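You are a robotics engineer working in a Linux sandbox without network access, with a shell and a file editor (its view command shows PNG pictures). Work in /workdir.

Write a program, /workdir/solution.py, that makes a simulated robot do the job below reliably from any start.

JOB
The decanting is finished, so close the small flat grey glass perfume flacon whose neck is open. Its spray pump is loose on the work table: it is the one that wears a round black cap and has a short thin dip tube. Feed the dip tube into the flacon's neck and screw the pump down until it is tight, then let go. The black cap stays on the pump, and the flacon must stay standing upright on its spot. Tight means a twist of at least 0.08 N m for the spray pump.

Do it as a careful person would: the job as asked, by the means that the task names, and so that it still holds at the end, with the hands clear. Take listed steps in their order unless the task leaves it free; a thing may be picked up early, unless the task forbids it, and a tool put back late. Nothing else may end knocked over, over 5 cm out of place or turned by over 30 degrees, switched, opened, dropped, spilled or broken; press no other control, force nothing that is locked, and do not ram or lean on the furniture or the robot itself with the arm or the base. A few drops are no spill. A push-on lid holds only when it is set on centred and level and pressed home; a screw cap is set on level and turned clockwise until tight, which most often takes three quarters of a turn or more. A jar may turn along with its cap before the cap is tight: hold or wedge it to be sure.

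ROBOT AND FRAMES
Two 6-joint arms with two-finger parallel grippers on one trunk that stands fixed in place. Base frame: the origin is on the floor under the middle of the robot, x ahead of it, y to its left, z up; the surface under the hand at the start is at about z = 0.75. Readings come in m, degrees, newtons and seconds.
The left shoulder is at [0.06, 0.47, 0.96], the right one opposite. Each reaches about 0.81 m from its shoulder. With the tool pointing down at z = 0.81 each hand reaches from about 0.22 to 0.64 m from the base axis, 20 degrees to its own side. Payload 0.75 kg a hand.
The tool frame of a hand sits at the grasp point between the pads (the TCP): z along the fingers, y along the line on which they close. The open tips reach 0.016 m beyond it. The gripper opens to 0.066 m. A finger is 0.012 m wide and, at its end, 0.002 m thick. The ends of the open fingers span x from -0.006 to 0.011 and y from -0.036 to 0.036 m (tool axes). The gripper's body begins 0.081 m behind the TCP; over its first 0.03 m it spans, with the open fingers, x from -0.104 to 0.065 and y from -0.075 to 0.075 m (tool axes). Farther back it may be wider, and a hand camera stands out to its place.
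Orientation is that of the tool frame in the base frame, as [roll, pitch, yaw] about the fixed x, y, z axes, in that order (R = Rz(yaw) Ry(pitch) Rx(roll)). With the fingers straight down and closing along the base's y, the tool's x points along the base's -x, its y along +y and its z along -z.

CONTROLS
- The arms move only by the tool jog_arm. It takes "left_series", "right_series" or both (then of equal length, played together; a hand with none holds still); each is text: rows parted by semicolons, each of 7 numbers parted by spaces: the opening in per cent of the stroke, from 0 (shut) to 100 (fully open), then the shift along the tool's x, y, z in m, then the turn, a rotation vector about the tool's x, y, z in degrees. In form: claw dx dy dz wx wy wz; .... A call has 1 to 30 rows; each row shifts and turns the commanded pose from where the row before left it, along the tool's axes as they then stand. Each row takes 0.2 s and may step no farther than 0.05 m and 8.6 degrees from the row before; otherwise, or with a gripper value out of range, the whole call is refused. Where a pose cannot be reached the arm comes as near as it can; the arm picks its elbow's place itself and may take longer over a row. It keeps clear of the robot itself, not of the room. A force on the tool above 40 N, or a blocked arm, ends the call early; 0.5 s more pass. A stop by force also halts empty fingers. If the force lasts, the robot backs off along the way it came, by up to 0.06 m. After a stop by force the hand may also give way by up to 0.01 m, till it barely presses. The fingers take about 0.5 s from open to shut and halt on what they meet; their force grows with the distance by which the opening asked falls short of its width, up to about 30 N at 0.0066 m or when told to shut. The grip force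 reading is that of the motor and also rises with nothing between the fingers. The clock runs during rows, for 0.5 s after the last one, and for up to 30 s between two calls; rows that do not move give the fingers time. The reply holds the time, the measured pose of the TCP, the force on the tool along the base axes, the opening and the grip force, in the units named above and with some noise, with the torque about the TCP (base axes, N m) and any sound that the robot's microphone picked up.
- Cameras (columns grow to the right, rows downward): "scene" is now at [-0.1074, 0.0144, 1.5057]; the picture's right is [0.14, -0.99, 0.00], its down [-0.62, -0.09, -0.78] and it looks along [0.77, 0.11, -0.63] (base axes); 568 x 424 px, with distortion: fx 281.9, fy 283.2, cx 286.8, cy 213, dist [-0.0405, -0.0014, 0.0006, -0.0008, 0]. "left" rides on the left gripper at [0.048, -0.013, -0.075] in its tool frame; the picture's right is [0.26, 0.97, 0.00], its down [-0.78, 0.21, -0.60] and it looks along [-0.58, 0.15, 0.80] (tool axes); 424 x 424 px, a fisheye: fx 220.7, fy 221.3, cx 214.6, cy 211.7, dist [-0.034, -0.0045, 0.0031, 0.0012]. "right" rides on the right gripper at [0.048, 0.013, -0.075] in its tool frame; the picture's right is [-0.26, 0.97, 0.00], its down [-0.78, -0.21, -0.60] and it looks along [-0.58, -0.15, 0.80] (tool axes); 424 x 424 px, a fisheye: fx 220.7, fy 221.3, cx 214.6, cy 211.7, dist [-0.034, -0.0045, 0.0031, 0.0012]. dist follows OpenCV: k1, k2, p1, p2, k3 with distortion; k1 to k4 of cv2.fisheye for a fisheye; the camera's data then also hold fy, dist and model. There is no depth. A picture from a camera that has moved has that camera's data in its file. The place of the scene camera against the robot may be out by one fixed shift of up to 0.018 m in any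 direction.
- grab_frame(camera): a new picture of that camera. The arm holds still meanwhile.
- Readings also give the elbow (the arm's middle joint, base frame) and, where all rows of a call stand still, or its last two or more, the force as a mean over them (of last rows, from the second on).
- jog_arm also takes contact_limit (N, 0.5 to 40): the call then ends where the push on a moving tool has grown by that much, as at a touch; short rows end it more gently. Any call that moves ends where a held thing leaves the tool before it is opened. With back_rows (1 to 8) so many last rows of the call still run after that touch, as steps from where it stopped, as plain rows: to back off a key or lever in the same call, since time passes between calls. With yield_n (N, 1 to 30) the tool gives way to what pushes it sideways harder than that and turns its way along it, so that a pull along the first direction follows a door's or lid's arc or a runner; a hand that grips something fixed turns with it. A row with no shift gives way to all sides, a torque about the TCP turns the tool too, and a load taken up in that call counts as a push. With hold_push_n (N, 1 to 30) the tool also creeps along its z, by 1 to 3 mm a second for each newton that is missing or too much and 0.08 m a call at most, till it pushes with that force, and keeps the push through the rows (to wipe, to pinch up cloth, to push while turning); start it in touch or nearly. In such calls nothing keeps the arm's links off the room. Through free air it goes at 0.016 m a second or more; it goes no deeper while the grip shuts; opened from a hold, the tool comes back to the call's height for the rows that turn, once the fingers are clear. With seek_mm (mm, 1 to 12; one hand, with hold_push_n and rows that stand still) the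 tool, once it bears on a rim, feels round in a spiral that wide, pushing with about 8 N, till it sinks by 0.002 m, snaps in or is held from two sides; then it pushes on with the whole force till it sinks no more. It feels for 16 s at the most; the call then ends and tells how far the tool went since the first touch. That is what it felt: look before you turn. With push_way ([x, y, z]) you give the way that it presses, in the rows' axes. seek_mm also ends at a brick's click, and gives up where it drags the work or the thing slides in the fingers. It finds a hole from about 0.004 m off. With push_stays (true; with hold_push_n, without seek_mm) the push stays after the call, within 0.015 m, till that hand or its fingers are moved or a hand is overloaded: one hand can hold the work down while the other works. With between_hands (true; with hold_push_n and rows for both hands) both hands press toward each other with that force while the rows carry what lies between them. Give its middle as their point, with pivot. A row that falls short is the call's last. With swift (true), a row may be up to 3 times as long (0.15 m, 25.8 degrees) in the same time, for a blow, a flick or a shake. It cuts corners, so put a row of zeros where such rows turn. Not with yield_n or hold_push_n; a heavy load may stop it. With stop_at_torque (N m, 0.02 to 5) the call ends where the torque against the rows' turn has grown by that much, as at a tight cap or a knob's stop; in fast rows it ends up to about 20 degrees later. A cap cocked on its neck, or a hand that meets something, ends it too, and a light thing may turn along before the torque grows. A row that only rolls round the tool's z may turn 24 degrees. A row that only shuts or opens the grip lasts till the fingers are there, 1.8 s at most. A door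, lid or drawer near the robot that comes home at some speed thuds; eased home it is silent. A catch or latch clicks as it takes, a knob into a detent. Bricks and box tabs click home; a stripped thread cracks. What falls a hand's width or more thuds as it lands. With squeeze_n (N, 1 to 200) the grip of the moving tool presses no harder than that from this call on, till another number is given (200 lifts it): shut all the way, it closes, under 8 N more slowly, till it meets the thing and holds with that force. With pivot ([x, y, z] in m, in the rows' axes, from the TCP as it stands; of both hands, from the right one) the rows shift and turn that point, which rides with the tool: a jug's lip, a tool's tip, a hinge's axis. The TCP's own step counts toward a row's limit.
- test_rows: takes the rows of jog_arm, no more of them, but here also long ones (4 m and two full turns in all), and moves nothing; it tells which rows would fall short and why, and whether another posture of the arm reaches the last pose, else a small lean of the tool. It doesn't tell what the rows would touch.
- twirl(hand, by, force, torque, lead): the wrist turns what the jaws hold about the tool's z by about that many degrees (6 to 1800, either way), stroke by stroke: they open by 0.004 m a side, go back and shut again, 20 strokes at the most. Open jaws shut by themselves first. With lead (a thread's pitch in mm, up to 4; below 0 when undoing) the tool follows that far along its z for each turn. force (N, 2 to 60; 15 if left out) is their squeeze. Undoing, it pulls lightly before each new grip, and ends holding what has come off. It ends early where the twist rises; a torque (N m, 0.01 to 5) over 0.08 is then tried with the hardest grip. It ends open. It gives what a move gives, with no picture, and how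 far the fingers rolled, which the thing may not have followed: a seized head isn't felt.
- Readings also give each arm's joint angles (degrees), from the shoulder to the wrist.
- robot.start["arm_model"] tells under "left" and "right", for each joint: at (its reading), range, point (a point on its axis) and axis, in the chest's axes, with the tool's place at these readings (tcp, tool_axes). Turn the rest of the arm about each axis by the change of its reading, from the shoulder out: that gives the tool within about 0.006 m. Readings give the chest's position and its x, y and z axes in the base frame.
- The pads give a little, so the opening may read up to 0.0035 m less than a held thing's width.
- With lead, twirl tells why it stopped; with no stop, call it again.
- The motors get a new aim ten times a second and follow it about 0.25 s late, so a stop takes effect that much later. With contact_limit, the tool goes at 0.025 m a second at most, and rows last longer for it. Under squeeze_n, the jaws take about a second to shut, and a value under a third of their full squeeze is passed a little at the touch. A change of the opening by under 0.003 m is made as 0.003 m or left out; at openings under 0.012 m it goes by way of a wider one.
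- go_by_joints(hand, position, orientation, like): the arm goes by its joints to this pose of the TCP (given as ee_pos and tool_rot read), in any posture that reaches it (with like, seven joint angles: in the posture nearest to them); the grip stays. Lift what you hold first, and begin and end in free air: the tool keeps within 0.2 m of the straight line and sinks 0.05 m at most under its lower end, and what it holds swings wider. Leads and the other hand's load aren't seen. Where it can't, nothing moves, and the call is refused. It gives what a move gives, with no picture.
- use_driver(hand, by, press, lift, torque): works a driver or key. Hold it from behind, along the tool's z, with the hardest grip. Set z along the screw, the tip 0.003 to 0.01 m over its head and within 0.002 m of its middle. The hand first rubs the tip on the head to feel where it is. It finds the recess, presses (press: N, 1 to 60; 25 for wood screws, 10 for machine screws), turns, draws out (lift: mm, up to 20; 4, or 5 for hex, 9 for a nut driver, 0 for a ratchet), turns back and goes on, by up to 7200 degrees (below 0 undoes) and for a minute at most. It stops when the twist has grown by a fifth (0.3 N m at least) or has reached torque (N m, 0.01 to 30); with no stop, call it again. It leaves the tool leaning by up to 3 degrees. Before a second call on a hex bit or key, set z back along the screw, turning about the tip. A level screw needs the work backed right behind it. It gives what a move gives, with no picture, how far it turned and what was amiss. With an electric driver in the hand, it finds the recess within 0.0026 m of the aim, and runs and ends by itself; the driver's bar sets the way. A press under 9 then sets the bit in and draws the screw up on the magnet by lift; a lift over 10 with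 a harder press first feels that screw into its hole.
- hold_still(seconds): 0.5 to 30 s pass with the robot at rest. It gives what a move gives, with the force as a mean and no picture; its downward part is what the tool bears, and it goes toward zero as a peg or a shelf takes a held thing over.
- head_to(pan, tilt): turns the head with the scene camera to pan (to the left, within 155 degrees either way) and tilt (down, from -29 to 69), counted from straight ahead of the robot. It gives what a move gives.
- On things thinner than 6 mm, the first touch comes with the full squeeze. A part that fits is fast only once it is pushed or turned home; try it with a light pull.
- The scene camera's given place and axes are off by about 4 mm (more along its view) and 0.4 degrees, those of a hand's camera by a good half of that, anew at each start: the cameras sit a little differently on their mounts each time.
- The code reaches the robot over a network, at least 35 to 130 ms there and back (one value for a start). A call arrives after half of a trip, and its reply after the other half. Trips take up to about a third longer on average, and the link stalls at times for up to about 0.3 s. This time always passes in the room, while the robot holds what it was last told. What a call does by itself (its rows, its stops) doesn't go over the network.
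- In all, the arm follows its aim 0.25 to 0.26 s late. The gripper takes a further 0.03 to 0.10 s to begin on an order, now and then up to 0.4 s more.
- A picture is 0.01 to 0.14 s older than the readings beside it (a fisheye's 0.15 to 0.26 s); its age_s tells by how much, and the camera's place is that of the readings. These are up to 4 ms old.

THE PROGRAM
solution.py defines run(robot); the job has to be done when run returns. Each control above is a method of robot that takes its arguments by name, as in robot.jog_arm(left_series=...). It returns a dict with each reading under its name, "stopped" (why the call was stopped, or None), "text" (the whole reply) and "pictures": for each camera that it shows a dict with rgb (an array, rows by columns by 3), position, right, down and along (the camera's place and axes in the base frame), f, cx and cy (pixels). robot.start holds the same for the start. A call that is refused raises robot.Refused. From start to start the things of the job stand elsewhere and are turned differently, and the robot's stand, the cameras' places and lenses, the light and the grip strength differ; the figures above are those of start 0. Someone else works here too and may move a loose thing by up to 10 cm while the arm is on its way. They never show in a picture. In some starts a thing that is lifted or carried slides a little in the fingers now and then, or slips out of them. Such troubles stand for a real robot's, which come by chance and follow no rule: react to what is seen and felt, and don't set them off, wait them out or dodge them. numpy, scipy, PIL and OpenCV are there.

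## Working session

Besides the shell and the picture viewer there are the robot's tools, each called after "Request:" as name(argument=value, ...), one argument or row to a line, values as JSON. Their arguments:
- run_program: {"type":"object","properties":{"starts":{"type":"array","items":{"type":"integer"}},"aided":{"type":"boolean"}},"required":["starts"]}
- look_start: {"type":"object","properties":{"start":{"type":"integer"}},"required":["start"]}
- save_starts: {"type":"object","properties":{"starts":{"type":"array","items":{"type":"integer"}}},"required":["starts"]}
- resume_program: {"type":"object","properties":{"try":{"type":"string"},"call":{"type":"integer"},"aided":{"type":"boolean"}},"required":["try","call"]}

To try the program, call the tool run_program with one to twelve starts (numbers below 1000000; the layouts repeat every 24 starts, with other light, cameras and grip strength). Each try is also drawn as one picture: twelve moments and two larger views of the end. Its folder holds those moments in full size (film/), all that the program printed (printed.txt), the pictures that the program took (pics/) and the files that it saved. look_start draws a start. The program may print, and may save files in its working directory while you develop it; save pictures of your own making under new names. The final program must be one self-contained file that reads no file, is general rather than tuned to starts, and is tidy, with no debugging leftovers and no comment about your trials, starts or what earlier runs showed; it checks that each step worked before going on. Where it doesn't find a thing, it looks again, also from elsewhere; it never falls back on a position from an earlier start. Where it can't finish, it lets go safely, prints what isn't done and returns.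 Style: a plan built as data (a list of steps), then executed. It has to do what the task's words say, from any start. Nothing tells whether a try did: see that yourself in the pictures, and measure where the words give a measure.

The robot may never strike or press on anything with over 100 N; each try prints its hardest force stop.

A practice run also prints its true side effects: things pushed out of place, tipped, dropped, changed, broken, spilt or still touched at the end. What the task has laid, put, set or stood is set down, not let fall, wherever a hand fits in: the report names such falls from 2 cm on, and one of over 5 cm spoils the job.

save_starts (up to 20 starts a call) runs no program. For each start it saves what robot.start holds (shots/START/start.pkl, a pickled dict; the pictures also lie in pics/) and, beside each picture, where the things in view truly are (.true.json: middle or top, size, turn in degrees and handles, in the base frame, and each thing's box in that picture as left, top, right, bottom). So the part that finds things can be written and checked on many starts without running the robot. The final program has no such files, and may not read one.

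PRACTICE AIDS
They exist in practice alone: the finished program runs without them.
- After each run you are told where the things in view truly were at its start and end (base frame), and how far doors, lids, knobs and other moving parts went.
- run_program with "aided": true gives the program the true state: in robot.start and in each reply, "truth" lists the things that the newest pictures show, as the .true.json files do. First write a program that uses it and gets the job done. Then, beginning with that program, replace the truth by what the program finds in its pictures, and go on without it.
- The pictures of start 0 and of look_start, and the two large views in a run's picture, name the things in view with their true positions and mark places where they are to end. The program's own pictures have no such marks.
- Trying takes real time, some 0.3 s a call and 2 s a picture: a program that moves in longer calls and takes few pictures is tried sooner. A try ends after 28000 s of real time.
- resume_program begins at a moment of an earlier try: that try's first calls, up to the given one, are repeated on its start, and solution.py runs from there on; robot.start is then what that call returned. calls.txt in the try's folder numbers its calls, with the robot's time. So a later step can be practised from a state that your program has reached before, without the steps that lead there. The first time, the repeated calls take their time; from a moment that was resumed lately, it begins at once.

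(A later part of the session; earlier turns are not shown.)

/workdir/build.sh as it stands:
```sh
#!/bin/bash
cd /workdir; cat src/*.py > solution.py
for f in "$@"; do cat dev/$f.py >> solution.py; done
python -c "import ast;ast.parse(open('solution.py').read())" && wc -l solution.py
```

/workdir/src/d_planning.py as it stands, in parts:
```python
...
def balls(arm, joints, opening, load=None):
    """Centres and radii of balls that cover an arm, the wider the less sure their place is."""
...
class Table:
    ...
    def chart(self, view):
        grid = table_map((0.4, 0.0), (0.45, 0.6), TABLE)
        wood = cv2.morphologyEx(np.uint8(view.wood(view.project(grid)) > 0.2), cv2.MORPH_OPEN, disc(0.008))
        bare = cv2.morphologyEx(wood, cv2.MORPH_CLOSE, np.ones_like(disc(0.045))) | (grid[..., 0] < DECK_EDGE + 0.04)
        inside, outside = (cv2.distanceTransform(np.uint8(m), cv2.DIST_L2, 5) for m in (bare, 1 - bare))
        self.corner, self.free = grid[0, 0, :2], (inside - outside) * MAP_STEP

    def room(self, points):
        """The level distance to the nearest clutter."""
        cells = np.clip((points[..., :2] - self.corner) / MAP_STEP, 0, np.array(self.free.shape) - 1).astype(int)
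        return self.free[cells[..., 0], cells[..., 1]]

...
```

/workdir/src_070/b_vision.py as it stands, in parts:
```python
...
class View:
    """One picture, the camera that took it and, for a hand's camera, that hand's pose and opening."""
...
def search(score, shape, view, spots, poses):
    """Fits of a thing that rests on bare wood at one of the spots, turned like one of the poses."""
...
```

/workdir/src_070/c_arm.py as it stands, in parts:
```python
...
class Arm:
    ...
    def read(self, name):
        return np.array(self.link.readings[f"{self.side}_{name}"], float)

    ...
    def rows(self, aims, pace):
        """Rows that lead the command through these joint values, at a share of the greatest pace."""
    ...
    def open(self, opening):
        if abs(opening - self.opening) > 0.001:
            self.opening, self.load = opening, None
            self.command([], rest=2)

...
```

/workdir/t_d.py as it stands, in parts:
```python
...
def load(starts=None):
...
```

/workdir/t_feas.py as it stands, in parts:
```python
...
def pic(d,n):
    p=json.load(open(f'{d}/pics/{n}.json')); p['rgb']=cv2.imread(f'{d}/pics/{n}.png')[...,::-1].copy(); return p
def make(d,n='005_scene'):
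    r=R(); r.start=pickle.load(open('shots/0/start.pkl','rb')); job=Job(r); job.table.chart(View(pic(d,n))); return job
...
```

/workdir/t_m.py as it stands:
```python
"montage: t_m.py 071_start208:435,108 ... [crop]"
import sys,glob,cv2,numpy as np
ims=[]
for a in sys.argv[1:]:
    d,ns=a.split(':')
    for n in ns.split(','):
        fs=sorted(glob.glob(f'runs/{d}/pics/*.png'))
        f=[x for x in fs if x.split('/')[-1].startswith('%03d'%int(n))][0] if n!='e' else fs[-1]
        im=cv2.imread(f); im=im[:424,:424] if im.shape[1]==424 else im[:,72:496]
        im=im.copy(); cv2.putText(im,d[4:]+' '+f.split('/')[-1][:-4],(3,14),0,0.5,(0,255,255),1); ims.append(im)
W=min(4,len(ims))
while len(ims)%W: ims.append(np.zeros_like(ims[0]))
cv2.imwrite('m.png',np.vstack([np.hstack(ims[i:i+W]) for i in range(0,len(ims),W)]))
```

Request:
run_program(
  starts=[98,99,127,124,95,92],
  aided=true,
)

```text
start 98: the program ran to its end; ended at 409 s after 294 calls; force stops 0; side effects: none; picture: runs/072_start98/film.png
truly, at the start (base frame, m): small perfume flacon middle [0.291, -0.074, 0.776], turned -40.0 degrees; toner cap middle [0.601, -0.264, 0.918], turned 178.0 degrees; toner bottle middle [0.601, -0.264, 0.835], turned 178.0 degrees; flacon cap middle [0.579, -0.179, 0.764], turned 93.0 degrees; sample cap middle [0.633, -0.239, 0.815], turned 90.0 degrees; round flacon cap middle [0.474, 0.02, 0.76], turned -114.0 degrees; spray pump middle [0.451, 0.03, 0.76], turned -114.0 degrees; flacon cap middle [0.583, -0.071, 0.764], turned 84.0 degrees; white-capped sample tube middle [0.633, -0.239, 0.781], turned 90.0 degrees; green perfume flacon middle [0.631, -0.176, 0.764], turned 93.0 degrees; test tube middle [0.6, 0.117, 0.832],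 turned 90.0 degrees; test tube middle [0.602, 0.142, 0.832], turned 90.0 degrees; test tube middle [0.598, 0.092, 0.832], turned 90.0 degrees; test tube middle [0.603, 0.167, 0.832], turned 90.0 degrees; test tube middle [0.596, 0.067, 0.832], turned 90.0 degrees; black perfume flacon middle [0.636, -0.077, 0.764], turned 84.0 degrees
truly, at the end (base frame, m): small perfume flacon middle [0.292, -0.073, 0.776], turned -33.0 degrees; large storage basket middle [0.476, 0.482, 0.83], turned 89.0 degrees; lettered box lid middle [0.472, -0.504, 0.778], turned 91.0 degrees; toner cap middle [0.601, -0.264, 0.918], turned 178.0 degrees; flat gift box middle [0.472, -0.504, 0.77], turned 91.0 degrees; round flacon cap middle [0.292, -0.073, 0.809], turned 21.0 degrees; toner bottle middle [0.601, -0.264, 0.835], turned 178.0 degrees; slim glass vial middle [0.63, 0.346, 0.819], turned 88.0 degrees; slim glass vial middle [0.631, 0.364, 0.819], turned 88.0 degrees; slim glass vial middle [0.633, 0.383, 0.819], turned 88.0 degrees; sample cap middle [0.633, -0.239, 0.815], turned 90.0 degrees; test tube middle [0.603, 0.167, 0.832], turned 90.0 degrees; slim glass vial middle [0.636, 0.458, 0.819], turned 88.0 degrees; flacon cap middle [0.579, -0.179, 0.764], turned 93.0 degrees; test tube middle [0.602, 0.142, 0.832], turned 90.0 degrees; slim glass vial middle [0.64, 0.496, 0.819], turned 88.0 degrees
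done: the pump is tight on the flacon

start 99: the program ran to its end; ended at 423 s after 287 calls; force stops 0; side effects: none; picture: runs/072_start99/film.png
truly, at the start (base frame, m): small perfume flacon middle [0.439, 0.066, 0.776], turned -93.0 degrees; toner cap middle [0.601, -0.214, 0.918], turned 178.0 degrees; test tube middle [0.602, 0.192, 0.832], turned 90.0 degrees; test tube middle [0.603, 0.217, 0.832], turned 90.0 degrees; test tube middle [0.6, 0.167, 0.832], turned 90.0 degrees; test tube middle [0.598, 0.142, 0.832], turned 90.0 degrees; test tube middle [0.596, 0.117, 0.832], turned 90.0 degrees; round flacon cap middle [0.481, 0.058, 0.76], turned -164.0 degrees; toner bottle middle [0.601, -0.214, 0.835], turned 178.0 degrees; flacon cap middle [0.579, -0.129, 0.764], turned 93.0 degrees; flacon cap middle [0.583, -0.021, 0.764], turned 84.0 degrees; sample cap middle [0.633, -0.189, 0.815], turned 90.0 degrees; test tube rack middle [0.613, 0.154, 0.786], turned 86.0 degrees; white-capped sample tube middle [0.633, -0.189, 0.781], turned 90.0 degrees; green perfume flacon middle [0.631, -0.126, 0.764], turned 93.0 degrees; dropper cap middle [0.646, 0.05, 0.806], turned 125.0 degrees
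truly, at the end (base frame, m): small perfume flacon middle [0.435, 0.067, 0.776], turned -83.0 degrees; lettered box lid middle [0.472, -0.454, 0.778], turned 91.0 degrees; large storage basket middle [0.476, 0.532, 0.83], turned 89.0 degrees; flat gift box middle [0.472, -0.454, 0.77], turned 91.0 degrees; toner cap middle [0.601, -0.214, 0.918], turned 178.0 degrees; sample cap middle [0.49, 0.6, 0.818], turned 90.0 degrees; round flacon cap middle [0.435, 0.067, 0.809], turned -90.0 degrees; test tube middle [0.603, 0.217, 0.832], turned 90.0 degrees; slim glass vial middle [0.63, 0.396, 0.819], turned 88.0 degrees; test tube middle [0.602, 0.192, 0.832], turned 90.0 degrees; toner bottle middle [0.601, -0.214, 0.835], turned 178.0 degrees; slim glass vial middle [0.631, 0.415, 0.819], turned 88.0 degrees; slim glass vial middle [0.633, 0.433, 0.819], turned 88.0 degrees; test tube middle [0.6, 0.167, 0.832], turned 90.0 degrees; slim glass vial middle [0.635, 0.452, 0.819], turned 88.0 degrees; square sample cap middle [0.632, 0.215, 0.838], turned 98.0 degrees
done: the pump is tight on the flacon

start 127: the program ran to its end; ended at 499 s after 361 calls; force stops 0; side effects: none; picture: runs/072_start127/film.png
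truly, at the start (base frame, m): small perfume flacon middle [0.559, -0.114, 0.776], turned -80.0 degrees; round flacon cap middle [0.524, 0.02, 0.76], turned -114.0 degrees; toner cap middle [0.651, -0.264, 0.918], turned 178.0 degrees; test tube middle [0.646, 0.067, 0.832], turned 90.0 degrees; test tube middle [0.648, 0.092, 0.832], turned 90.0 degrees; test tube middle [0.65, 0.117, 0.832], turned 90.0 degrees; test tube middle [0.652, 0.142, 0.832], turned 90.0 degrees; test tube middle [0.653, 0.167, 0.832], turned 90.0 degrees; toner bottle middle [0.651, -0.264, 0.835], turned 178.0 degrees; test tube rack middle [0.663, 0.104, 0.786], turned 86.0 degrees; flacon cap middle [0.629, -0.179, 0.764], turned 93.0 degrees; sample cap middle [0.683, -0.239, 0.815], turned 90.0 degrees; dropper cap middle [0.697, 0.0, 0.806], turned 125.0 degrees; flacon cap middle [0.633, -0.071, 0.764], turned 84.0 degrees; lettered box lid middle [0.522, -0.504, 0.778], turned 91.0 degrees; dropper cap middle [0.716, 0.035, 0.804], turned 120.0 degrees
truly, at the end (base frame, m): small perfume flacon middle [0.557, -0.11, 0.776], turned -79.0 degrees; large storage basket middle [0.526, 0.482, 0.83], turned 89.0 degrees; lettered box lid middle [0.522, -0.504, 0.778], turned 91.0 degrees; flat gift box middle [0.522, -0.504, 0.77], turned 91.0 degrees; sample cap middle [0.565, 0.525, 0.818], turned 90.0 degrees; toner cap middle [0.651, -0.264, 0.918], turned 178.0 degrees; toner bottle middle [0.651, -0.264, 0.835], turned 178.0 degrees; round flacon cap middle [0.557, -0.11, 0.809], turned -82.0 degrees
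truly, parts that move: silver button slides from 0 (shut) to 3 (open) mm: -0 at the start, -0 to -0 on the way, -0 at the end
done: the pump is tight on the flacon

start 124: the program ran to its end; ended at 386 s after 273 calls; force stops 0; side effects: none; picture: runs/072_start124/film.png
truly, at the start (base frame, m): small perfume flacon middle [0.444, 0.059, 0.776], turned 131.0 degrees; toner cap middle [0.651, -0.214, 0.918], turned 178.0 degrees; round flacon cap middle [0.524, 0.07, 0.76], turned -114.0 degrees; toner bottle middle [0.651, -0.214, 0.835], turned 178.0 degrees; flacon cap middle [0.629, -0.129, 0.764], turned 93.0 degrees; test tube middle [0.653, 0.217, 0.832], turned 90.0 degrees; test tube middle [0.652, 0.192, 0.832], turned 90.0 degrees; flacon cap middle [0.633, -0.021, 0.764], turned 84.0 degrees; test tube middle [0.65, 0.167, 0.832], turned 90.0 degrees; test tube middle [0.648, 0.142, 0.832], turned 90.0 degrees; sample cap middle [0.683, -0.189, 0.815], turned 90.0 degrees; test tube middle [0.646, 0.117, 0.832], turned 90.0 degrees; large storage basket middle [0.526, 0.532, 0.83], turned 89.0 degrees; white wiping cloth middle [0.525, 0.47, 0.754], its own corners [[0.588, 0.413, 0.754], [0.571, 0.542, 0.754], [0.462, 0.527, 0.754], [0.48, 0.398, 0.755]], 100% lying open; white-capped sample tube middle [0.683, -0.189, 0.781], turned 90.0 degrees; green perfume flacon middle [0.681, -0.126, 0.764], turned 93.0 degrees
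truly, at the end (base frame, m): small perfume flacon middle [0.444, 0.055, 0.776], turned 129.0 degrees; lettered box lid middle [0.522, -0.454, 0.778], turned 91.0 degrees; large storage basket middle [0.526, 0.532, 0.83], turned 89.0 degrees; flat gift box middle [0.522, -0.454, 0.77], turned 91.0 degrees; white wiping cloth middle [0.525, 0.47, 0.754], its own corners [[0.588, 0.413, 0.754], [0.571, 0.542, 0.754], [0.462, 0.527, 0.754], [0.48, 0.398, 0.755]], 100% lying open; round flacon cap middle [0.444, 0.055, 0.809], turned -71.0 degrees; toner cap middle [0.651, -0.214, 0.918], turned 178.0 degrees; test tube middle [0.653, 0.217, 0.832], turned 90.0 degrees; test tube middle [0.652, 0.192, 0.832], turned 90.0 degrees
done: the pump is tight on the flacon

start 95: the program ran to its end; ended at 509 s after 344 calls; force stops 0; side effects: none; picture: runs/072_start95/film.png
truly, at the start (base frame, m): small perfume flacon middle [0.512, 0.004, 0.776], turned -107.0 degrees; test tube middle [0.6, 0.167, 0.832], turned 90.0 degrees; test tube middle [0.602, 0.192, 0.832], turned 90.0 degrees; spray pump middle [0.451, 0.081, 0.76], turned -114.0 degrees; test tube middle [0.598, 0.142, 0.832], turned 90.0 degrees; test tube middle [0.603, 0.217, 0.832], turned 90.0 degrees; round flacon cap middle [0.474, 0.07, 0.76], turned -114.0 degrees; test tube middle [0.596, 0.117, 0.832], turned 90.0 degrees; toner cap middle [0.601, -0.214, 0.918], turned 178.0 degrees; test tube rack middle [0.613, 0.154, 0.786], turned 86.0 degrees; toner bottle middle [0.601, -0.214, 0.835], turned 178.0 degrees; dropper cap middle [0.646, 0.05, 0.806], turned 125.0 degrees; dropper cap middle [0.666, 0.085, 0.804], turned 120.0 degrees; flacon cap middle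 [0.579, -0.129, 0.764], turned 93.0 degrees; slim glass vial middle [0.63, 0.396, 0.819], turned 88.0 degrees; sample cap middle [0.633, -0.189, 0.815], turned 90.0 degrees
truly, at the end (base frame, m): small perfume flacon middle [0.517, 0.002, 0.776], turned -102.0 degrees; lettered box lid middle [0.472, -0.454, 0.778], turned 91.0 degrees; large storage basket middle [0.476, 0.532, 0.83], turned 89.0 degrees; flat gift box middle [0.472, -0.454, 0.77], turned 91.0 degrees; toner cap middle [0.601, -0.214, 0.918], turned 178.0 degrees; test tube middle [0.603, 0.217, 0.832], turned 90.0 degrees; slim glass vial middle [0.63, 0.396, 0.819], turned 88.0 degrees; toner bottle middle [0.601, -0.214, 0.835], turned 178.0 degrees; test tube middle [0.602, 0.192, 0.832], turned 90.0 degrees; slim glass vial middle [0.631, 0.415, 0.819], turned 88.0 degrees; test tube middle [0.6, 0.167, 0.832], turned 90.0 degrees; test tube middle [0.598, 0.142, 0.832], turned 90.0 degrees; test tube middle [0.596, 0.117, 0.832], turned 90.0 degrees; sample cap middle [0.642, -0.211, 0.814], turned 90.0 degrees; sample cap middle [0.633, -0.189, 0.815], turned 90.0 degrees
truly, parts that move: silver button slides from 0 (shut) to 3 (open) mm: -0 at the start, -0 to -0 on the way, -0 at the end
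done: the pump is tight on the flacon

start 92: the program ran to its end; ended at 363 s after 264 calls; force stops 0; side effects: none; picture: runs/072_start92/film.png
truly, at the start (base frame, m): small perfume flacon middle [0.494, -0.136, 0.776], turned -18.0 degrees; toner cap middle [0.601, -0.314, 0.918], turned 178.0 degrees; round flacon cap middle [0.474, -0.03, 0.76], turned -114.0 degrees; test tube middle [0.598, 0.042, 0.832], turned 90.0 degrees; test tube middle [0.6, 0.067, 0.832], turned 90.0 degrees; test tube middle [0.596, 0.017, 0.832], turned 90.0 degrees; test tube middle [0.602, 0.092, 0.832], turned 90.0 degrees; test tube middle [0.603, 0.117, 0.832], turned 90.0 degrees; toner bottle middle [0.601, -0.314, 0.835], turned 178.0 degrees; flacon cap middle [0.579, -0.229, 0.764], turned 93.0 degrees; test tube rack middle [0.613, 0.054, 0.786], turned 86.0 degrees; sample cap middle [0.633, -0.289, 0.815], turned 90.0 degrees; flacon cap middle [0.583, -0.121, 0.764], turned 84.0 degrees; dropper cap middle [0.646, -0.051, 0.806], turned 125.0 degrees; white-capped sample tube middle [0.633, -0.289, 0.781], turned 90.0 degrees; dropper cap middle [0.666, -0.016, 0.804], turned 120.0 degrees
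truly, at the end (base frame, m): small perfume flacon middle [0.498, -0.133, 0.776], turned -11.0 degrees; large storage basket middle [0.476, 0.432, 0.83], turned 89.0 degrees; sample cap middle [0.515, 0.475, 0.818], turned 90.0 degrees; toner cap middle [0.601, -0.314, 0.918], turned 178.0 degrees; lettered box lid middle [0.472, -0.554, 0.778], turned 91.0 degrees; flat gift box middle [0.472, -0.554, 0.77], turned 91.0 degrees; toner bottle middle [0.601, -0.314, 0.835], turned 178.0 degrees; round flacon cap middle [0.498, -0.133, 0.809], turned -120.0 degrees; slim glass vial middle [0.631, 0.314, 0.819], turned 88.0 degrees; sample cap middle [0.633, -0.289, 0.815], turned 90.0 degrees; slim glass vial middle [0.63, 0.296, 0.819], turned 88.0 degrees; flacon cap middle [0.579, -0.229, 0.764], turned 93.0 degrees; sample cap middle [0.642, -0.311, 0.814], turned 90.0 degrees; wide sample cap middle [0.658, -0.31, 0.813], turned 90.0 degrees; white-capped sample tube middle [0.633, -0.289, 0.781], turned 90.0 degrees; yellow-capped sample tube middle [0.642, -0.311, 0.781], turned 90.0 degrees
truly, parts that move: silver button slides from 0 (shut) to 3 (open) mm: -0 at the start, -0 to -0 on the way, -0 at the end
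done: the pump is tight on the flacon
```

```bash
cd /workdir; export OMP_NUM_THREADS=1; python t_s.py 072 | cut -c1-110; grep -h "under .* N" runs/072*/debug.txt
```

```text
072_start124 ['[-0.9  0.3  3.2]', '[ 2.2 -0.6 -3.3]'] call 269 t 377.3
   left lean 7 grip 23
   cap 148 fl   1 (  2) tot 147 z810 mv [-2  1] T [ 0 -2] Fz [ 14   8] dz -1
   cap 142 fl   3 (  3) tot 286 z809 mv [ 1  1] T [ 9  2] Fz [ 11  11] dz -1
   cap 148 fl   6 (  7) tot 428 z809 mv [ 2  0] T [ 8 -6] Fz [ 10  10] dz 0
   cap 140 fl  19 ( 14) tot 549 z809 mv [ 4 -3] T [ 0 -1] Fz [ 14   9] dz 0
   cap  81 fl  42 ( 47) tot 588 z809 mv [-1 -5] T [ 0  1] Fz [ 15  10] dz -7
   cap 102 fl  21 ( 20) tot 669 z809 mv [-5  4] T [ 1  0] Fz [ 12  14] dz -2
   cap 272 fl -92 (-90) tot 1033 z809 mv [ 0 -9] T [ 7 -3] Fz [-7 -1] dz 3
   END turned 2 moved 4
072_start127 ['[ 1.7  1.1 -3.5]', '[-0.7 -1.7  2.5]'] call 357 t 491.8
   right lean 22 grip 33
   cap  98 fl   3 (  5) tot  95 z810 mv [-1 -1] T [-5 -5] Fz [ 9  7] dz -7
   cap  91 fl   0 ( -1) tot 186 z810 mv [-1  0] T [ 0 -3] Fz [ 8  7] dz -7
   cap  90 fl   5 (  7) tot 271 z809 mv [-2 -1] T [-3 -2] Fz [ 13   8] dz -7
   cap  91 fl   3 (  2) tot 359 z809 mv [-2 -1] T [-3 -6] Fz [ 13   9] dz -7
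   cap  89 fl   8 ( 10) tot 440 z809 mv [-3  1] T [-3  0] Fz [ 12  10] dz -7
   cap  87 fl  12 ( 10) tot 515 z809 mv [ 3  5] T [-8 -2] Fz [ 10   9] dz -8
   cap  89 fl  33 ( 37) tot 571 z809 mv [ 1 -1] T [-10  -3] Fz [ 16  15] dz -8
   cap  90 fl  25 ( 23) tot 636 z809 mv [-4  0] T [-5 -6] Fz [ 16  16] dz -8
   cap  83 fl  20 ( 17) tot 699 z809 mv [ 1 -5] T [-5 -7] Fz [ 16  14] dz -12
   cap 269 fl -91 (-91) tot 1059 z809 mv [ 10   9] T [ 4 -2] Fz [-8  0] dz 9
   cap -20 fl -19 (-22) tot 1058 z809 mv [ 1  5] T [-6 -2] Fz [-8  0] dz 3
   END turned -1 moved 4
072_start92 ['[-1.   2.   0.2]', '[1.9 4.7 1.7]'] call 260 t 353.6
   right lean 6 grip 28
   cap 149 fl   4 ( 12) tot 145 z810 mv [-2 -2] T [ 4  7] Fz [ 12  15] dz -2
   cap 149 fl   1 ( -8) tot 293 z809 mv [-1  0] T [ 1  3] Fz [ 14  15] dz -2
   cap 149 fl   2 (  8) tot 440 z809 mv [-1  0] T [ 1 -7] Fz [ 14  16] dz -1
   cap 128 fl   6 (  8) tot 562 z809 mv [ 1  2] T [ 0  3] Fz [ 14  17] dz -1
   cap  87 fl  17 ( 13) tot 632 z809 mv [-1 -2] T [ 5 -9] Fz [ 19  17] dz -3
   cap 107 fl   6 (  8) tot 733 z809 mv [-1 -1] T [  3 -12] Fz [ 18  18] dz -2
   cap -42 fl -42 (-44) tot 733 z809 mv [ 9  6] T [  1  11] Fz [-8 -6] dz 2
   END turned -7 moved 5
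072_start95 ['[-0.3  2.2 -1.9]', '[-1.  -1.8  0.7]'] call 340 t 500.0 
   setback: the flacon is not where it was seen
   left lean 31 grip 33
   cap  71 fl   5 ( -1) tot  66 z811 mv [ 0  1] T [15 -1] Fz [ 10   8] dz 9
   cap  71 fl   3 (  6) tot 134 z810 mv [-1  2] T [ 13   1] Fz [ 10   7] dz 9
   cap  69 fl   8 (  3) tot 195 z810 mv [ 1  2] T [14 -1] Fz [ 8  8] dz 9
   cap  72 fl   5 ( 20) tot 262 z809 mv [ 1 -2] T [ 2  2] Fz [ 10   8] dz 9
   cap  70 fl   6 (  2) tot 326 z809 mv [ 1  1] T [-2 -1] Fz [ 13  12] dz 9
   cap  69 fl   8 ( 10) tot 387 z809 mv [ 0  0] T [ 9  1] Fz [ 13  10] dz 9
   cap  72 fl  10 (  8) tot 449 z809 mv [ 3  0] T [-7  3] Fz [ 13  10] dz 9
   cap  58 fl   9 ( 10) tot 498 z809 mv [-9 -3] T [-9  5] Fz [ 14  12] dz 7
   cap  70 fl  22 ( 25) tot 546 z809 mv [ 1  1] T [ 6  6] Fz [ 16  15] dz 9
   cap  61 fl  14 ( 16) tot 593 z809 mv [-2 -1] T [ 20   2] Fz [ 15  16] dz 8
   cap  61 fl  10 ( 12) tot 644 z809 mv [-2  1] T [ 7  1] Fz [ 15  17] dz 8
   cap 288 fl -71 (-78) tot 1003 z809 mv [16 -8] T [-4 -6] Fz [-7  1] dz -5
   cap -34 fl -34 (-36) tot 1003 z809 mv [-4  4] T [ 7 -4] Fz [-8  1] dz -3
   END turned -5 moved 5
072_start98 ['[ 0.8 -1.   0.1]', '[ 4.   1.5 -3.8]'] call 290 t 401.0
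   right lean 3 grip 33
   cap 146 fl   1 (  1) tot 145 z810 mv [-1 -3] T [  6 -15] Fz [ 12  15] dz -2
   cap 148 fl   1 (  1) tot 292 z809 mv [ 0 -2] T [  8 -14] Fz [ 14  14] dz -1
   cap 148 fl   4 (  4) tot 436 z809 mv [ 0 -1] T [ -3 -21] Fz [ 14  18] dz -1
   cap 135 fl   2 (  2) tot 569 z809 mv [ 0  0] T [ 8 -9] Fz [ 12  17] dz -1
   cap  82 fl  24 ( 27) tot 627 z809 mv [-2 -4] T [ -4 -14] Fz [ 19  16] dz -2
   cap 107 fl   5 (  4) tot 729 z809 mv [ 4  9] T [  0 -15] Fz [ 18  18] dz -2
   cap -40 fl -40 (-44) tot 729 z809 mv [ 5  6] T [ 5 -4] Fz [-5 -6] dz 2
   END turned -7 moved 1
072_start99 ['[-4.9 -0.6  3.5]', '[ 0.5  1.5 -0.9]'] call 283 t 413.5 
   setback: something holds the left arm back
   left lean 2 grip 34
   cap 149 fl   3 (  2) tot 146 z810 mv [ 3  2] T [ 3 -7] Fz [10 -1] dz -1
   cap 148 fl   5 (  7) tot 289 z809 mv [ 2  3] T [ 1 -6] Fz [ 13   0] dz -1
   cap 142 fl  27 ( 28) tot 404 z809 mv [ 2  1] T [ 1 -8] Fz [13 -3] dz -1
   cap 148 fl  33 ( 34) tot 519 z809 mv [-3 -7] T [ 0 -5] Fz [ 11   0] dz -0
   cap  48 fl   3 (  2) tot 564 z809 mv [ 1 -1] T [  4 -10] Fz [ 12  12] dz 0
   cap  78 fl  21 ( 21) tot 621 z809 mv [ 1  1] T [-3 -9] Fz [ 19   7] dz -5
   cap 109 fl   5 (  7) tot 725 z809 mv [-1  1] T [14 -7] Fz [ 16   9] dz -2
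   cap 259 fl -100 (-103) tot 1084 z809 mv [ 0 -1] T [ 1  6] Fz [-10  -7] dz 2
   END turned -10 moved 4
  under 17 N the flacon followed by 20 of 117 degrees
  under 17 N the flacon followed by 23 of 90 degrees
  under 19 N the flacon followed by 17 of 90 degrees
  under 17 N the flacon followed by 8 of 117 degrees
  under 17 N the flacon followed by 16 of 70 degrees
  under 19 N the flacon followed by 12 of 70 degrees
  under 17 N the flacon followed by 4 of 117 degrees
  under 17 N the flacon followed by 7 of 117 degrees
```

```bash
cd /workdir; export OMP_NUM_THREADS=1; grep -n -B32 -A14 "^setback" runs/072_start99/debug.txt | cut -c1-190
```

```text
1-  mounting [-4.9 -0.6  3.5]
2-  mounting [ 0.5  1.5 -0.9]
3-raise the hands
4-== call 0 t 0
5-look at the neck
6-== call 0 t 0
7-find the flacon
8-== call 0 t 0
9-  [4 t=7] scene F[439  66 776] y-93 t0
10-      search flacon 0.48/0.09 [467.   79.6 802. ] az 111
11-  [6 t=10] left C[481  58 760] y-164 t90 F[439  66 776] y-93 t0 P[474  82 760] y-164 t90
12-      search flacon 0.64/0.09 [433.7  68.9 802. ] az 88
13-find the pump
14-== call 6 t 10.5
15-      search pump 0.51/0.35 [500.3  68.1 761. ] az 104
16-      search pump 0.95/0.43 [473.3  65.5 761. ] az 108
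17-    plan_feed_grip [(inf, 'left', [35, 180]), (inf, 'right', [35, 180])]
18-take the pump to move it
19-== call 6 t 10.5
20-    plan_carry [(15.6, 'left', [-25, 0, 24]), (inf, 'right', [-50, 0, -24])]
21:setback: something holds the left arm back
22-raise the hands
23-== call 7 t 18.7
24-look at the neck
25-== call 8 t 20.1
26-find the flacon
27-== call 8 t 20.1
28-  [11 t=26] scene F[439  66 776] y-93 t0
29-      search flacon 0.49/0.33 [466.6  80.6 802. ] az 108
30-  [13 t=30] left C[481  58 760] y-164 t90 F[439  66 776] y-93 t0 P[474  82 760] y-164 t90
31-      search flacon 0.65/0.12 [432.8  69.3 802. ] az 91
32-find the pump
33-== call 13 t 30.3
34-      search pump 0.45/0.35 [491.4  64.1 761. ] az -165
35-      search pump 0.98/0.47 [473.3  65.6 761. ] az 108
```

```bash
cd /workdir; export OMP_NUM_THREADS=1; sed -n 36,75p runs/072_start99/debug.txt | cut -c1-170; python - <<'E'
import pickle,numpy as np
np.set_printoptions(precision=1,suppress=True,linewidth=200)
L,P=pickle.load(open('runs/072_start99/log.pkl','rb'))
for e in L:
    if e['op']=='cmd' and e['n']<=17: print(e['n'],e['side'],'from',e['before'][1],'aim',e['aim'],'got',e['joints'],(e['place']*1e3),e['F'])
E
grep -l "something holds" runs/0[4-7]*/debug.txt runs/07*/printed.txt
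```

```text
    plan_feed_grip [(inf, 'left', [35, 180]), (inf, 'right', [35, 180])]
take the pump to move it
== call 13 t 30.3
    plan_carry [(12.5, 'left', [-25, 0, 24]), (inf, 'right', [-50, 0, -24])]
  [15 t=38] left C[481  58 760] y-164 t90 F[439  66 776] y-93 t0 P[474  82 760] y-164 t90
      search pump 1.06/0.67 [478.   57.1 761. ] az 108
      pump 1.06 moved [3.2 1.5 6.6] err [0.3 0.6 7.6] ax [-0.3   0.95  0.  ] 
      search flacon 0.42/0.25 [428.5  64.5 802. ] az 81
    plan_carry [(5.2, 'left', [-20, 0, 16]), (11.0, 'right', [35, 180, -16])]
  [17 t=42] left C[481  58 760] y-164 t90 F[439  66 776] y-93 t0 P[474  82 760] y-164 t90
      search pump 1.03/1.03 [479.2  59.5 761. ] az 109
      pump 1.04 moved [2.3 0.2 6.3] err [0.5 1.7 7.3] ax [-0.33  0.94  0.  ] 
      search flacon 0.44/0.12 [429.4  67.8 802. ] az 82
    plan_carry [(5.0, 'left', [-20, 0, 16]), (8.8, 'right', [35, 180, -16])]
    move left to [496.9  71.8 833.4] miss [-0.2 -0.2 -0.5] F [ 25. -16.  -5.] call 20
  [21 t=47] left C[481  58 760] y-164 t90 F[439  66 776] y-93 t0 P[474  82 760] y-164 t90
      pump 0.98 moved [3.4 0.3 5.9] err [1.6 1.8 6.9] ax [-0.34  0.94  0.  ] 
    move left to [489.9  69.  803.4] miss [-0.4  0.6 -0.9] F [-22.  14.   2.] call 24
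  [25 t=51] left C[481  58 760] y-164 t90 F[439  66 776] y-93 t0 P[474  82 760] y-164 t90
      pump 1.06 moved [4.  1.1 5.2] err [3.4 2.5 6.2] ax [-0.34  0.94  0.  ] 
    move left to [487.5  68.2 787.4] miss [ 1.1 -0.7  0.8] F [ 4. -3.  5.] call 26
  [27 t=52] left C[481  58 760] y-164 t90 F[439  66 776] y-93 t0 P[474  82 760] y-164 t90
      pump 1.23 moved [0.5 0.6 3.3] err [1.9 2.8 4.3] ax [-0.3   0.95  0.  ] 
    lower True by 14.3 [483.7  67.1 773.9] [-11.  12.  16.] call 41
    relax [483.7  67.1 773.9] [-11.  12.  16.] -> [483.3  66.9 774. ] [ 2. -2.  1.] strain [ 0.1  0.   0.7  0.4 -1.  -1.6] call 42
  [43 t=68] left C[481  58 760] y-164 t90 F[431  66 776] y-86 t0 P[474  82 760] y-164 t90
      pump 1.17 moved [2.  0.2 3.2] err [2.4 2.9 4.2] ax [-0.29  0.96  0.  ] 
    shut ('left', 0.0201, 32.9, array([0.4836, 0.0668, 0.7742]), array([ 3.3, -0.6,  0.5]))
    move left to [503.9  74.  849.2] miss [ 0.7  0.3 -0.4] F [ -2.   0. -10.] call 45
  [46 t=71] left C[502  65 837] y-163 t90 F[431  66 776] y-86 t0 P[495  89 837] y-163 t90
      pump 1.12 moved [-0.3  0.3  0.1] err [1.2 3.3 1.2] ax [-0.3   0.95  0.03] 
      pump 1.19 moved [-0.5  0.4  0.2] err [1.  3.4 1.3] ax [-0.28  0.96  0.06] 
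      seek pump 1.20 moved [0.2 0.3 1.6] err [1.7 3.4 2.7] ax [-0.29  0.96  0.03]
lay the pump within reach
== call 46 t 71.3
  [47 t=71] left C[503  65 838] y-163 t90 F[431  66 776] y-86 t0 P[495  89 838] y-163 t90
      pump 1.15 moved [-0.2  0.1  0.1] err [0.  3.4 0.3] ax [-0.29  0.96  0.04] 
      pump 1.19 moved [-0.2  0.2  0.1] err [-0.   3.5  0.3] ax [-0.28  0.96  0.07] 
      seek pump 1.21 moved [0.9 0.  2.8] err [1.1 3.3 3. ] ax [-0.3   0.95  0.01]
  [49 t=78] left C[418 179 835] y102 t90 F[431  66 776] y-86 t0 P[442 185 835] y102 t90
1 left from [40.5  7.3 84.   0.  89.4 40.4] aim [ 24.8 -21.2 116.9  -0.   83.6  -0.2] got [ 25.2 -21.  116.8   0.4  83.9   0.4] [ 283.6  363.1 1031.3] [11.6 -6.6  6.5]
2 right from [52.6 19.8 70.8  0.  90.  52.4] aim [ 24.8 -21.2 116.9  -0.   83.6  -0.2] got [ 24.2 -20.4 116.5   0.5  83.4  -0.6] [ 288.5 -365.6 1030.6] [11.5  7.5  7.2]
5 left from [ 25.2 -21.  116.9   0.4  83.8   0.4] aim [ 44.3  38.1  66.1   3.2  66.1 -17. ] got [ 44.1  37.7  66.2   3.   66.8 -16.7] [451.2  77.2 891.9] [-15.7  16.   -1.2]
7 left from [ 44.1  37.7  66.2   3.   66.8 -16.7] aim [ 29.8  53.9  52.1  35.8  73.3 133.1] got [ 29.7  51.9  51.1  35.7  73.6 132.1] [512.7  82.8 866.4] [-17.9  10.   13.1]
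8 left from [ 29.7  51.9  51.1  35.7  73.6 132.1] aim [ 29.8  48.6  49.4  35.1  75.7 133.9] got [ 29.7  50.9  49.3  34.9  75.8 133.9] [513.7  83.3 884.9] [ 1.9 -0.4 -9.4]
9 left from [ 29.7  50.9  49.3  34.9  75.8 133.9] aim [ 24.8 -21.3 117.1  -0.2  83.9  -0.3] got [ 24.6 -20.6 116.9   0.2  83.6  -0.4] [ 286.   365.7 1029.1] [14.1 -7.3  3.6]
12 left from [ 24.6 -20.7 117.    0.2  83.6  -0.4] aim [ 44.3  37.8  66.6   3.2  65.8 -17.2] got [ 44.3  37.4  66.6   2.9  66.  -16.8] [451.   75.5 892.9] [-9.7  9.7  2.6]
14 left from [ 44.3  37.4  66.6   2.9  66.  -16.8] aim [ 29.8  53.6  52.6  35.8  72.9 133.1] got [ 29.9  53.4  52.2  35.7  73.  133.1] [507.2  84.6 845.2] [-10.6   5.7   3.3]
16 left from [ 29.9  53.4  52.2  35.7  73.  133.1] aim [ 34.5  53.   50.8  25.8  71.  137.5] got [ 34.4  52.7  50.4  25.7  71.1 137.4] [502.   68.4 846.3] [-11.3   6.8   2.3]
runs/048_start27/debug.txt
runs/057_start51/debug.txt
runs/065_start69/debug.txt
runs/065_start72/debug.txt
runs/072_start99/debug.txt
```

```bash
cd /workdir; export OMP_NUM_THREADS=1; grep -B3 "something holds" runs/048_start27/debug.txt runs/057_start51/debug.txt | cut -c1-170; cat > t_gap.py <<'E'
import sys,pickle,json,glob,numpy as np
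from t_feas import *
d=sys.argv[1]; L,P=pickle.load(open(d+'/log.pkl','rb'))
job=make(d,[f.split('/')[-1][:-4] for f in sorted(glob.glob(d+'/pics/*scene.png'))][1])
T=json.load(open('shots/3/pics/000_scene.true.json')); T=T if isinstance(T,list) else T['things']
for t in T:
    if 'test tube' in t['name'] or 'flacon' in t['name']: print(t['name'],t['centre'],t.get('size'))
for e in L:
    if e['op']=='cmd' and e['n'] in (7,14,16,20,41):
        arm=job.arms[e['side']=='right']; c,r=balls(arm,e['joints'],0.066 if e['n']<20 else 0.036); print(e['n'])
        for ci,ri in zip(c,r):
            if ci[0]+ri>0.56: print('   ',ci*1e3,'r %.0f'%(ri*1e3),'room %.0f'%(1e3*job.table.room(ci)))
E
python t_gap.py runs/072_start99; ls runs/072_start99/film; python t_m.py 072_start99:15,17,43
```

```text
runs/048_start27/debug.txt-    move left to [446.   68.3 833.4] miss [ 3.4 -2.1  3.2] F [ 3. -3. -9.] call 445
runs/048_start27/debug.txt-  [446 t=547] left C[449  60 824] y-105 t1 F[449  59 792] y97 t1
runs/048_start27/debug.txt-TEST lifted [ 3.4 -2.1 15.2] LATCHED 0.824 0.792
runs/048_start27/debug.txt:setback: something holds the left arm back
--
runs/057_start51/debug.txt-right strain [ 0.1151 -0.2608 -2.3983 -0.0078  2.0274  0.5428]
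runs/057_start51/debug.txt-raise the hands
runs/057_start51/debug.txt-== call 0 t 0
runs/057_start51/debug.txt:setback: something holds the left arm back
  mounting [-2.3  1.2 -1.6]
  mounting [-0.3  1.5 -3.2]
small perfume flacon [0.439, 0.066, 0.776] [0.054, 0.023, 0.052]
test tube [0.602, 0.192, 0.832] [0.015, 0.015, 0.15]
test tube [0.603, 0.217, 0.832] [0.015, 0.015, 0.15]
test tube [0.6, 0.167, 0.832] [0.015, 0.015, 0.15]
test tube [0.598, 0.142, 0.832] [0.015, 0.015, 0.15]
test tube [0.596, 0.117, 0.832] [0.015, 0.015, 0.15]
round flacon cap [0.481, 0.058, 0.76] [0.022, 0.022, 0.028]
flacon cap [0.579, -0.129, 0.764] [0.038, 0.023, 0.029]
test tube rack [0.613, 0.154, 0.786] [0.169, 0.07, 0.072]
flacon cap [0.583, -0.021, 0.764] [0.033, 0.023, 0.029]
7
    [552.4 100.8 866.2] r 13 room 40
    [559.6 112.  880.3] r 19 room 34
    [567.7 125.9 898.6] r 26 room 25
    [580.1 149.1 925.5] r 30 room 10
    [549.  140.  938.7] r 29 room 42
    [549.8  92.5 960.9] r 27 room 44
    [539.4 157.8 981.5] r 47 room 50
    [ 550.8  190.  1030.9] r 53 room 38
14
    [554.1 114.3 857.9] r 19 room 38
    [562.7 127.9 876.1] r 26 room 29
    [575.9 150.7 903.1] r 30 room 16
    [545.5 140.8 917.3] r 29 room 46
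    [548.   92.8 938.3] r 27 room 46
    [537.3 157.4 960.9] r 47 room 52
    [ 550.3  188.6 1010.5] r 53 room 38
16
    [547.9  94.1 867.9] r 19 room 46
    [554.7 105.1 888.5] r 26 room 38
    [565.2 123.9 919.5] r 30 room 28
    [533.  113.8 928.7] r 29 room 60
    [520.2 125.6 972.8] r 47 room 71
    [ 528.  150. 1027.] r 53 room 64
20
    [535.3 104.9 878.6] r 25 room 58
    [559.4 128.7 905.3] r 30 room 32
    [515.1 129.  959.2] r 47 room 76
    [ 522.9  153.6 1013.4] r 53 room 67
41
    [547.  123.3 846.5] r 30 room 46
    [510.6 148.8 954.5] r 53 room 80
00_0s.png
01_25s.png
02_45s.png
03_67s.png
04_100s.png
05_124s.png
06_148s.png
07_183s.png
08_230s.png
09_288s.png
10_341s.png
11_423s.pngTraceback (most recent call last):
  File "/workdir/t_m.py", line 8, in <module>
    f=[x for x in fs if x.split('/')[-1].startswith('%03d'%int(n))][0] if n!='e' else fs[-1]
      ~~~~~~~~~~~~~~~~~~~~~~~~~~~~~~~~~~~~~~~~~~~~~~~~~~~~~~~~~~~~~^^^
IndexError: list index out of range
```

View /workdir/m.png

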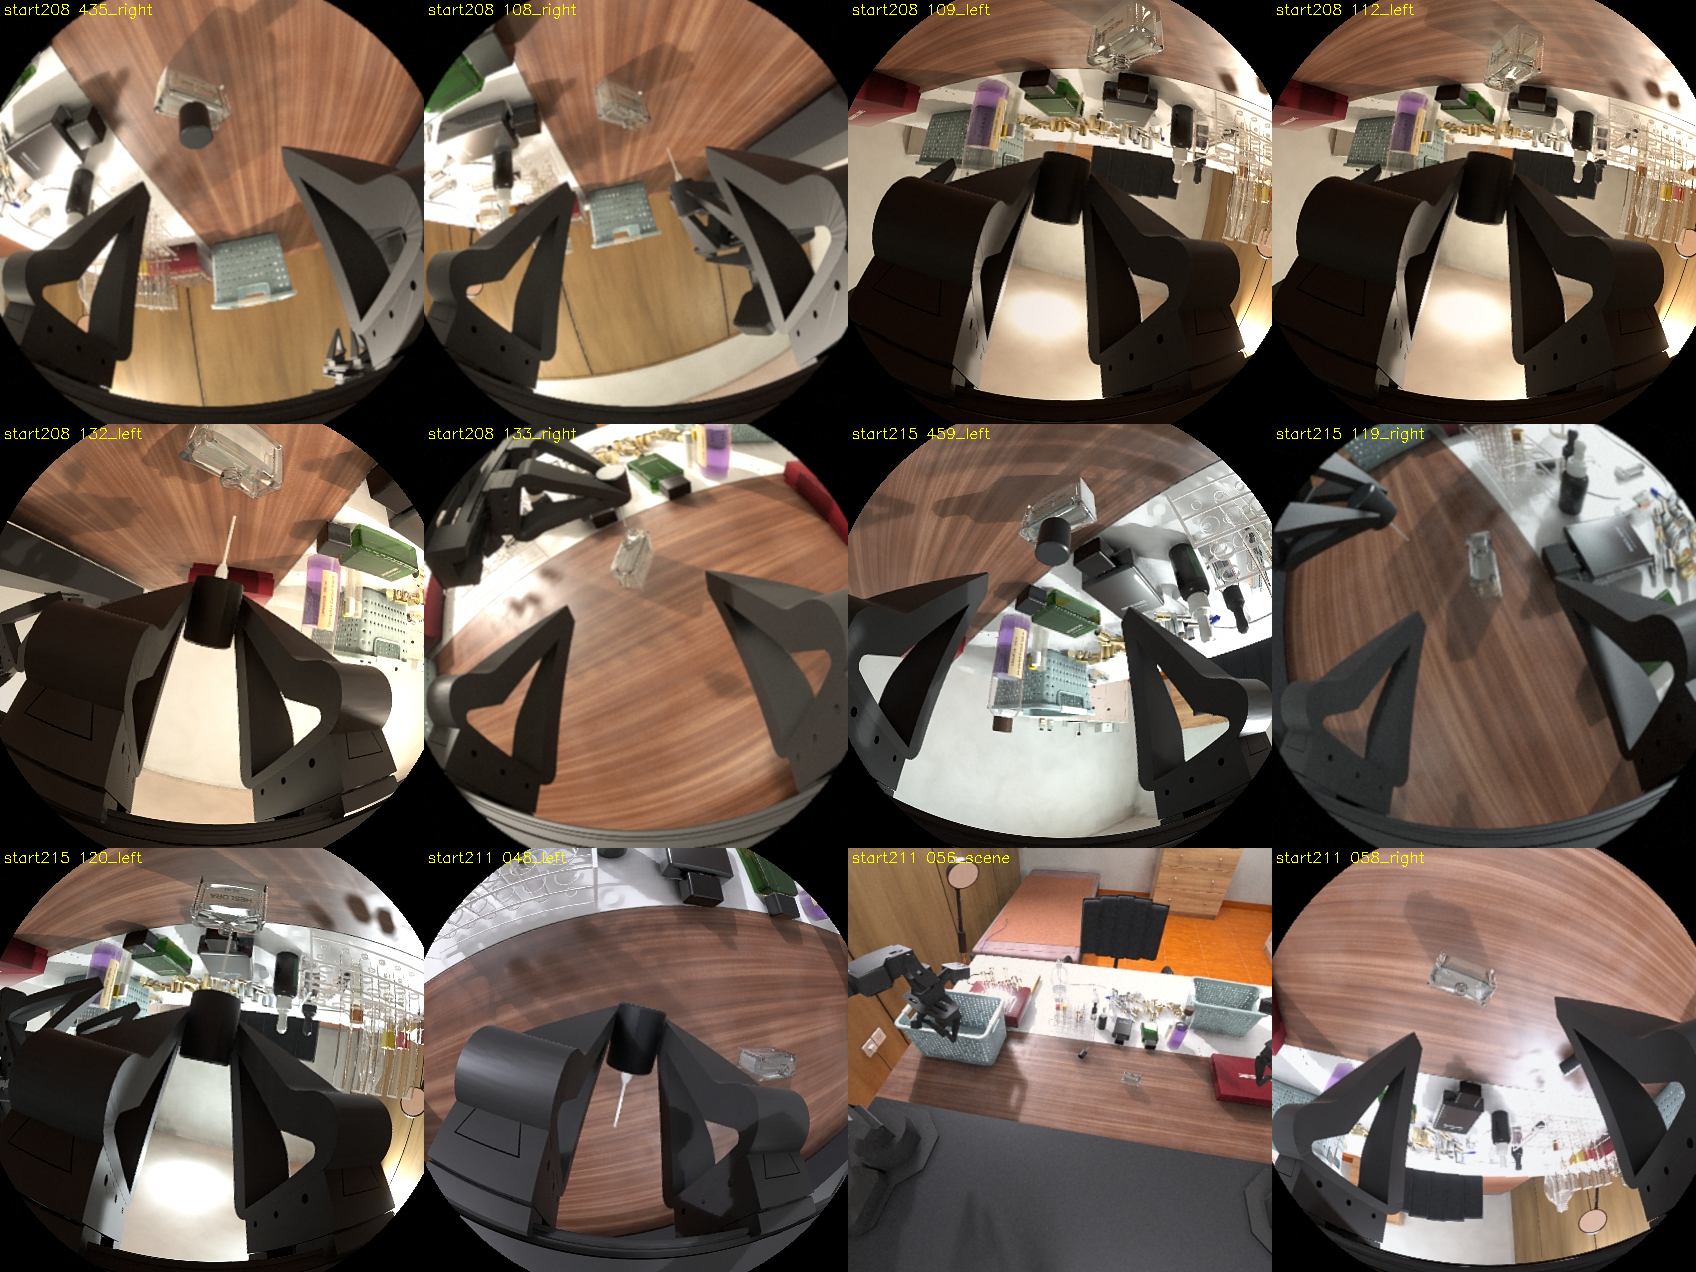

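```bash
cd /workdir; export OMP_NUM_THREADS=1; cat > t_edge.py <<'E'
import sys,pickle,json,glob,re,numpy as np
from t_feas import *
import io,contextlib
with contextlib.redirect_stdout(io.StringIO()): job=make('runs/072_start99','005_scene')
seen=set(); rows=[]
for d in sorted(glob.glob('runs/0[5-7]*'))[::-1]:
    s=int(d.split('start')[1])
    try: t=open(d+'/debug.txt').read()
    except: continue
    if s in seen or 'find the pump' not in t: continue
    head=t[:t.index('find the pump')]; f=re.findall(r'search flacon (\S+)/\S+ \[(.*?)\]',head); F=re.search(r'F\[(.*?)\]',head)
    if len(f)<2 or not F: continue
    seen.add(s); F=np.array(F[1].split(),float)[:2]; a,b=(np.array(x[1].split(),float)[:2] for x in (f[0],f[-1]))
    T=json.load(open(f'shots/{s%24}/pics/000_scene.true.json')); T=T if isinstance(T,list) else T['things']
    tubes=[x['centre'] for x in T if x['name']=='test tube']
    if not tubes: continue
    tx=round((tubes[0][0]-0.6)/0.05)*0.05+0.6
    job.table.chart(View(pic(d,[f.split('/')[-1][:-4] for f in sorted(glob.glob(d+'/pics/*scene.png'))][1])))
    edge=np.median([tx-0.1+job.table.room(np.array([tx-0.1,y])) for y in (-0.05,0,0.05,0.1)])
    rows.append((s,f[0][0],*(a-F),*(b-F),1e3*(edge-tx)))
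    print(s,f[0][0],'scene',a-F,'hand',b-F,'edge-tube %.0f'%(1e3*(edge-tx)),'aligned %.0f'%(1e3*(edge-tx)+(b-a)[0]))
E
./build.sh; python t_edge.py
```

```text
1756 solution.py
99 0.48 scene [28.  13.6] hand [-5.3  2.9] edge-tube -5 aligned -39
98 0.58 scene [ 0.8 -5.8] hand [-6.4 -0.6] edge-tube -32 aligned -39
95 0.53 scene [ 0.2 -5.5] hand [-8.5  8.6] edge-tube -22 aligned -31
92 0.69 scene [-1.4 11.2] hand [ 8.3 16.3] edge-tube -35 aligned -25
127 0.35 scene [3.9 9.8] hand [-9.9  7.8] edge-tube -20 aligned -34
124 0.48 scene [-5.9  1.6] hand [ 1.  -8.4] edge-tube 15 aligned 22
77 0.76 scene [11.4 -2.3] hand [4.3 2.2] edge-tube -20 aligned -27
76 0.61 scene [ 8.  12.6] hand [ 1.3 -9.6] edge-tube -27 aligned -33
75 0.58 scene [ 6.8 -5.5] hand [-6.   6.4] edge-tube -37 aligned -50
74 0.75 scene [14.3  8.3] hand [-7.7  0. ] edge-tube -20 aligned -42
73 0.56 scene [-1.4 -4. ] hand [8.3 4.4] edge-tube -38 aligned -28
70 0.57 scene [3.4 9. ] hand [-0.9  9.9] edge-tube -30 aligned -34
69 0.57 scene [14.5  3.5] hand [1.3 1.8] edge-tube -14 aligned -27
71 0.34 scene [13.5  9.4] hand [-4.9  8. ] edge-tube -24 aligned -42
68 0.70 scene [-11.3   2.8] hand [-1.3  8.9] edge-tube -42 aligned -32
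72 0.43 scene [8.3 3.6] hand [-3.5 -7.9] edge-tube 76 aligned 64
67 0.66 scene [5.9 2.4] hand [0. 4.] edge-tube -30 aligned -36
61 0.67 scene [11.   3.2] hand [-2.2 -2.9] edge-tube -27 aligned -40
59 0.58 scene [ -5. -13.] hand [ 7.8 -1.9] edge-tube -40 aligned -27
56 0.61 scene [-0.7 -3.6] hand [0.9 3.9] edge-tube -37 aligned -35
66 0.61 scene [-5.3 -1.5] hand [1.  2.6] edge-tube -39 aligned -33
65 0.53 scene [-8.7 -1.7] hand [  1.3 -16.2] edge-tube -40 aligned -30
64 0.67 scene [ 4.5 -7.2] hand [-7.6  6.2] edge-tube -28 aligned -40
63 0.56 scene [-10.3   3.3] hand [-8.8  3.5] edge-tube -42 aligned -40
62 0.60 scene [-9.   5.5] hand [-11.6  -3.3] edge-tube -44 aligned -47
51 0.61 scene [1.6 4.2] hand [-6.   6.2] edge-tube -1 aligned -9
60 0.58 scene [11.  -0.5] hand [8.4 9.6] edge-tube -22 aligned -25
58 0.53 scene [-3.5 -4.7] hand [ 4.3 -1.4] edge-tube -30 aligned -22
57 0.71 scene [ 0.  -7.1] hand [ 5.9 -4.9] edge-tube -34 aligned -28
44 0.71 scene [-2.3 18. ] hand [ 8.3 16.6] edge-tube -34 aligned -24
35 0.69 scene [-6.8 -2.8] hand [ 5.4 -3.1] edge-tube -40 aligned -28
55 0.29 scene [-1.3  9.2] hand [-13.   11.7] edge-tube -37 aligned -49
54 0.74 scene [ 6.6 -1.7] hand [-4.1  2.3] edge-tube -26 aligned -37
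53 0.73 scene [-4.   3.9] hand [8.  4.8] edge-tube -36 aligned -24
52 0.51 scene [-3.3  3.7] hand [-1.6 -8.9] edge-tube -30 aligned -28
50 0.62 scene [-6.   6.1] hand [-8.1 -1. ] edge-tube -34 aligned -36
49 0.60 scene [ 9.2 -5.3] hand [4.6 0.7] edge-tube -20 aligned -25
48 0.51 scene [8.2 3.1] hand [-2.5 -9.9] edge-tube -26 aligned -37
42 0.53 scene [-3.8  5.7] hand [ 2.3 -3.7] edge-tube -37 aligned -31
29 0.64 scene [  9.  -11.7] hand [2.1 1.3] edge-tube -22 aligned -29
47 0.39 scene [-5.5 -9.5] hand [-8.7 10.1] edge-tube -34 aligned -37
46 0.50 scene [-2.2 10.3] hand [-1.9  5.6] edge-tube -34 aligned -34
45 0.55 scene [  6.5 -11.8] hand [ 3.2 -0.1] edge-tube -18 aligned -21
43 0.60 scene [10.3 -2.1] hand [1.9 4.5] edge-tube -25 aligned -33
41 0.54 scene [-6.  -2.4] hand [ -0.9 -15.8] edge-tube -35 aligned -30
40 0.53 scene [  7.1 -10.3] hand [-3.1  7.7] edge-tube -26 aligned -36
39 0.65 scene [-1.4 10.3] hand [-8.3  5. ] edge-tube -31 aligned -38
38 0.59 scene [-1.3 -9.8] hand [-12.2  -0.8] edge-tube -32 aligned -43
37 0.50 scene [12.  -4.5] hand [-3.4 -1.9] edge-tube -20 aligned -35
36 0.74 scene [ 6.6 -7.9] hand [8.4 8.9] edge-tube -29 aligned -27
34 0.63 scene [-13.6   6.9] hand [2.1 4.2] edge-tube -46 aligned -30
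33 0.69 scene [-1.   6.6] hand [ 8.  -4.1] edge-tube -34 aligned -25
32 0.65 scene [ 0.2 -7.5] hand [-3.7  3.6] edge-tube -35 aligned -39
30 0.57 scene [16.4 -0.9] hand [-5.3 15.1] edge-tube -15 aligned -37
28 0.54 scene [0.4 1.3] hand [ -1.5 -10.5] edge-tube -31 aligned -33
```

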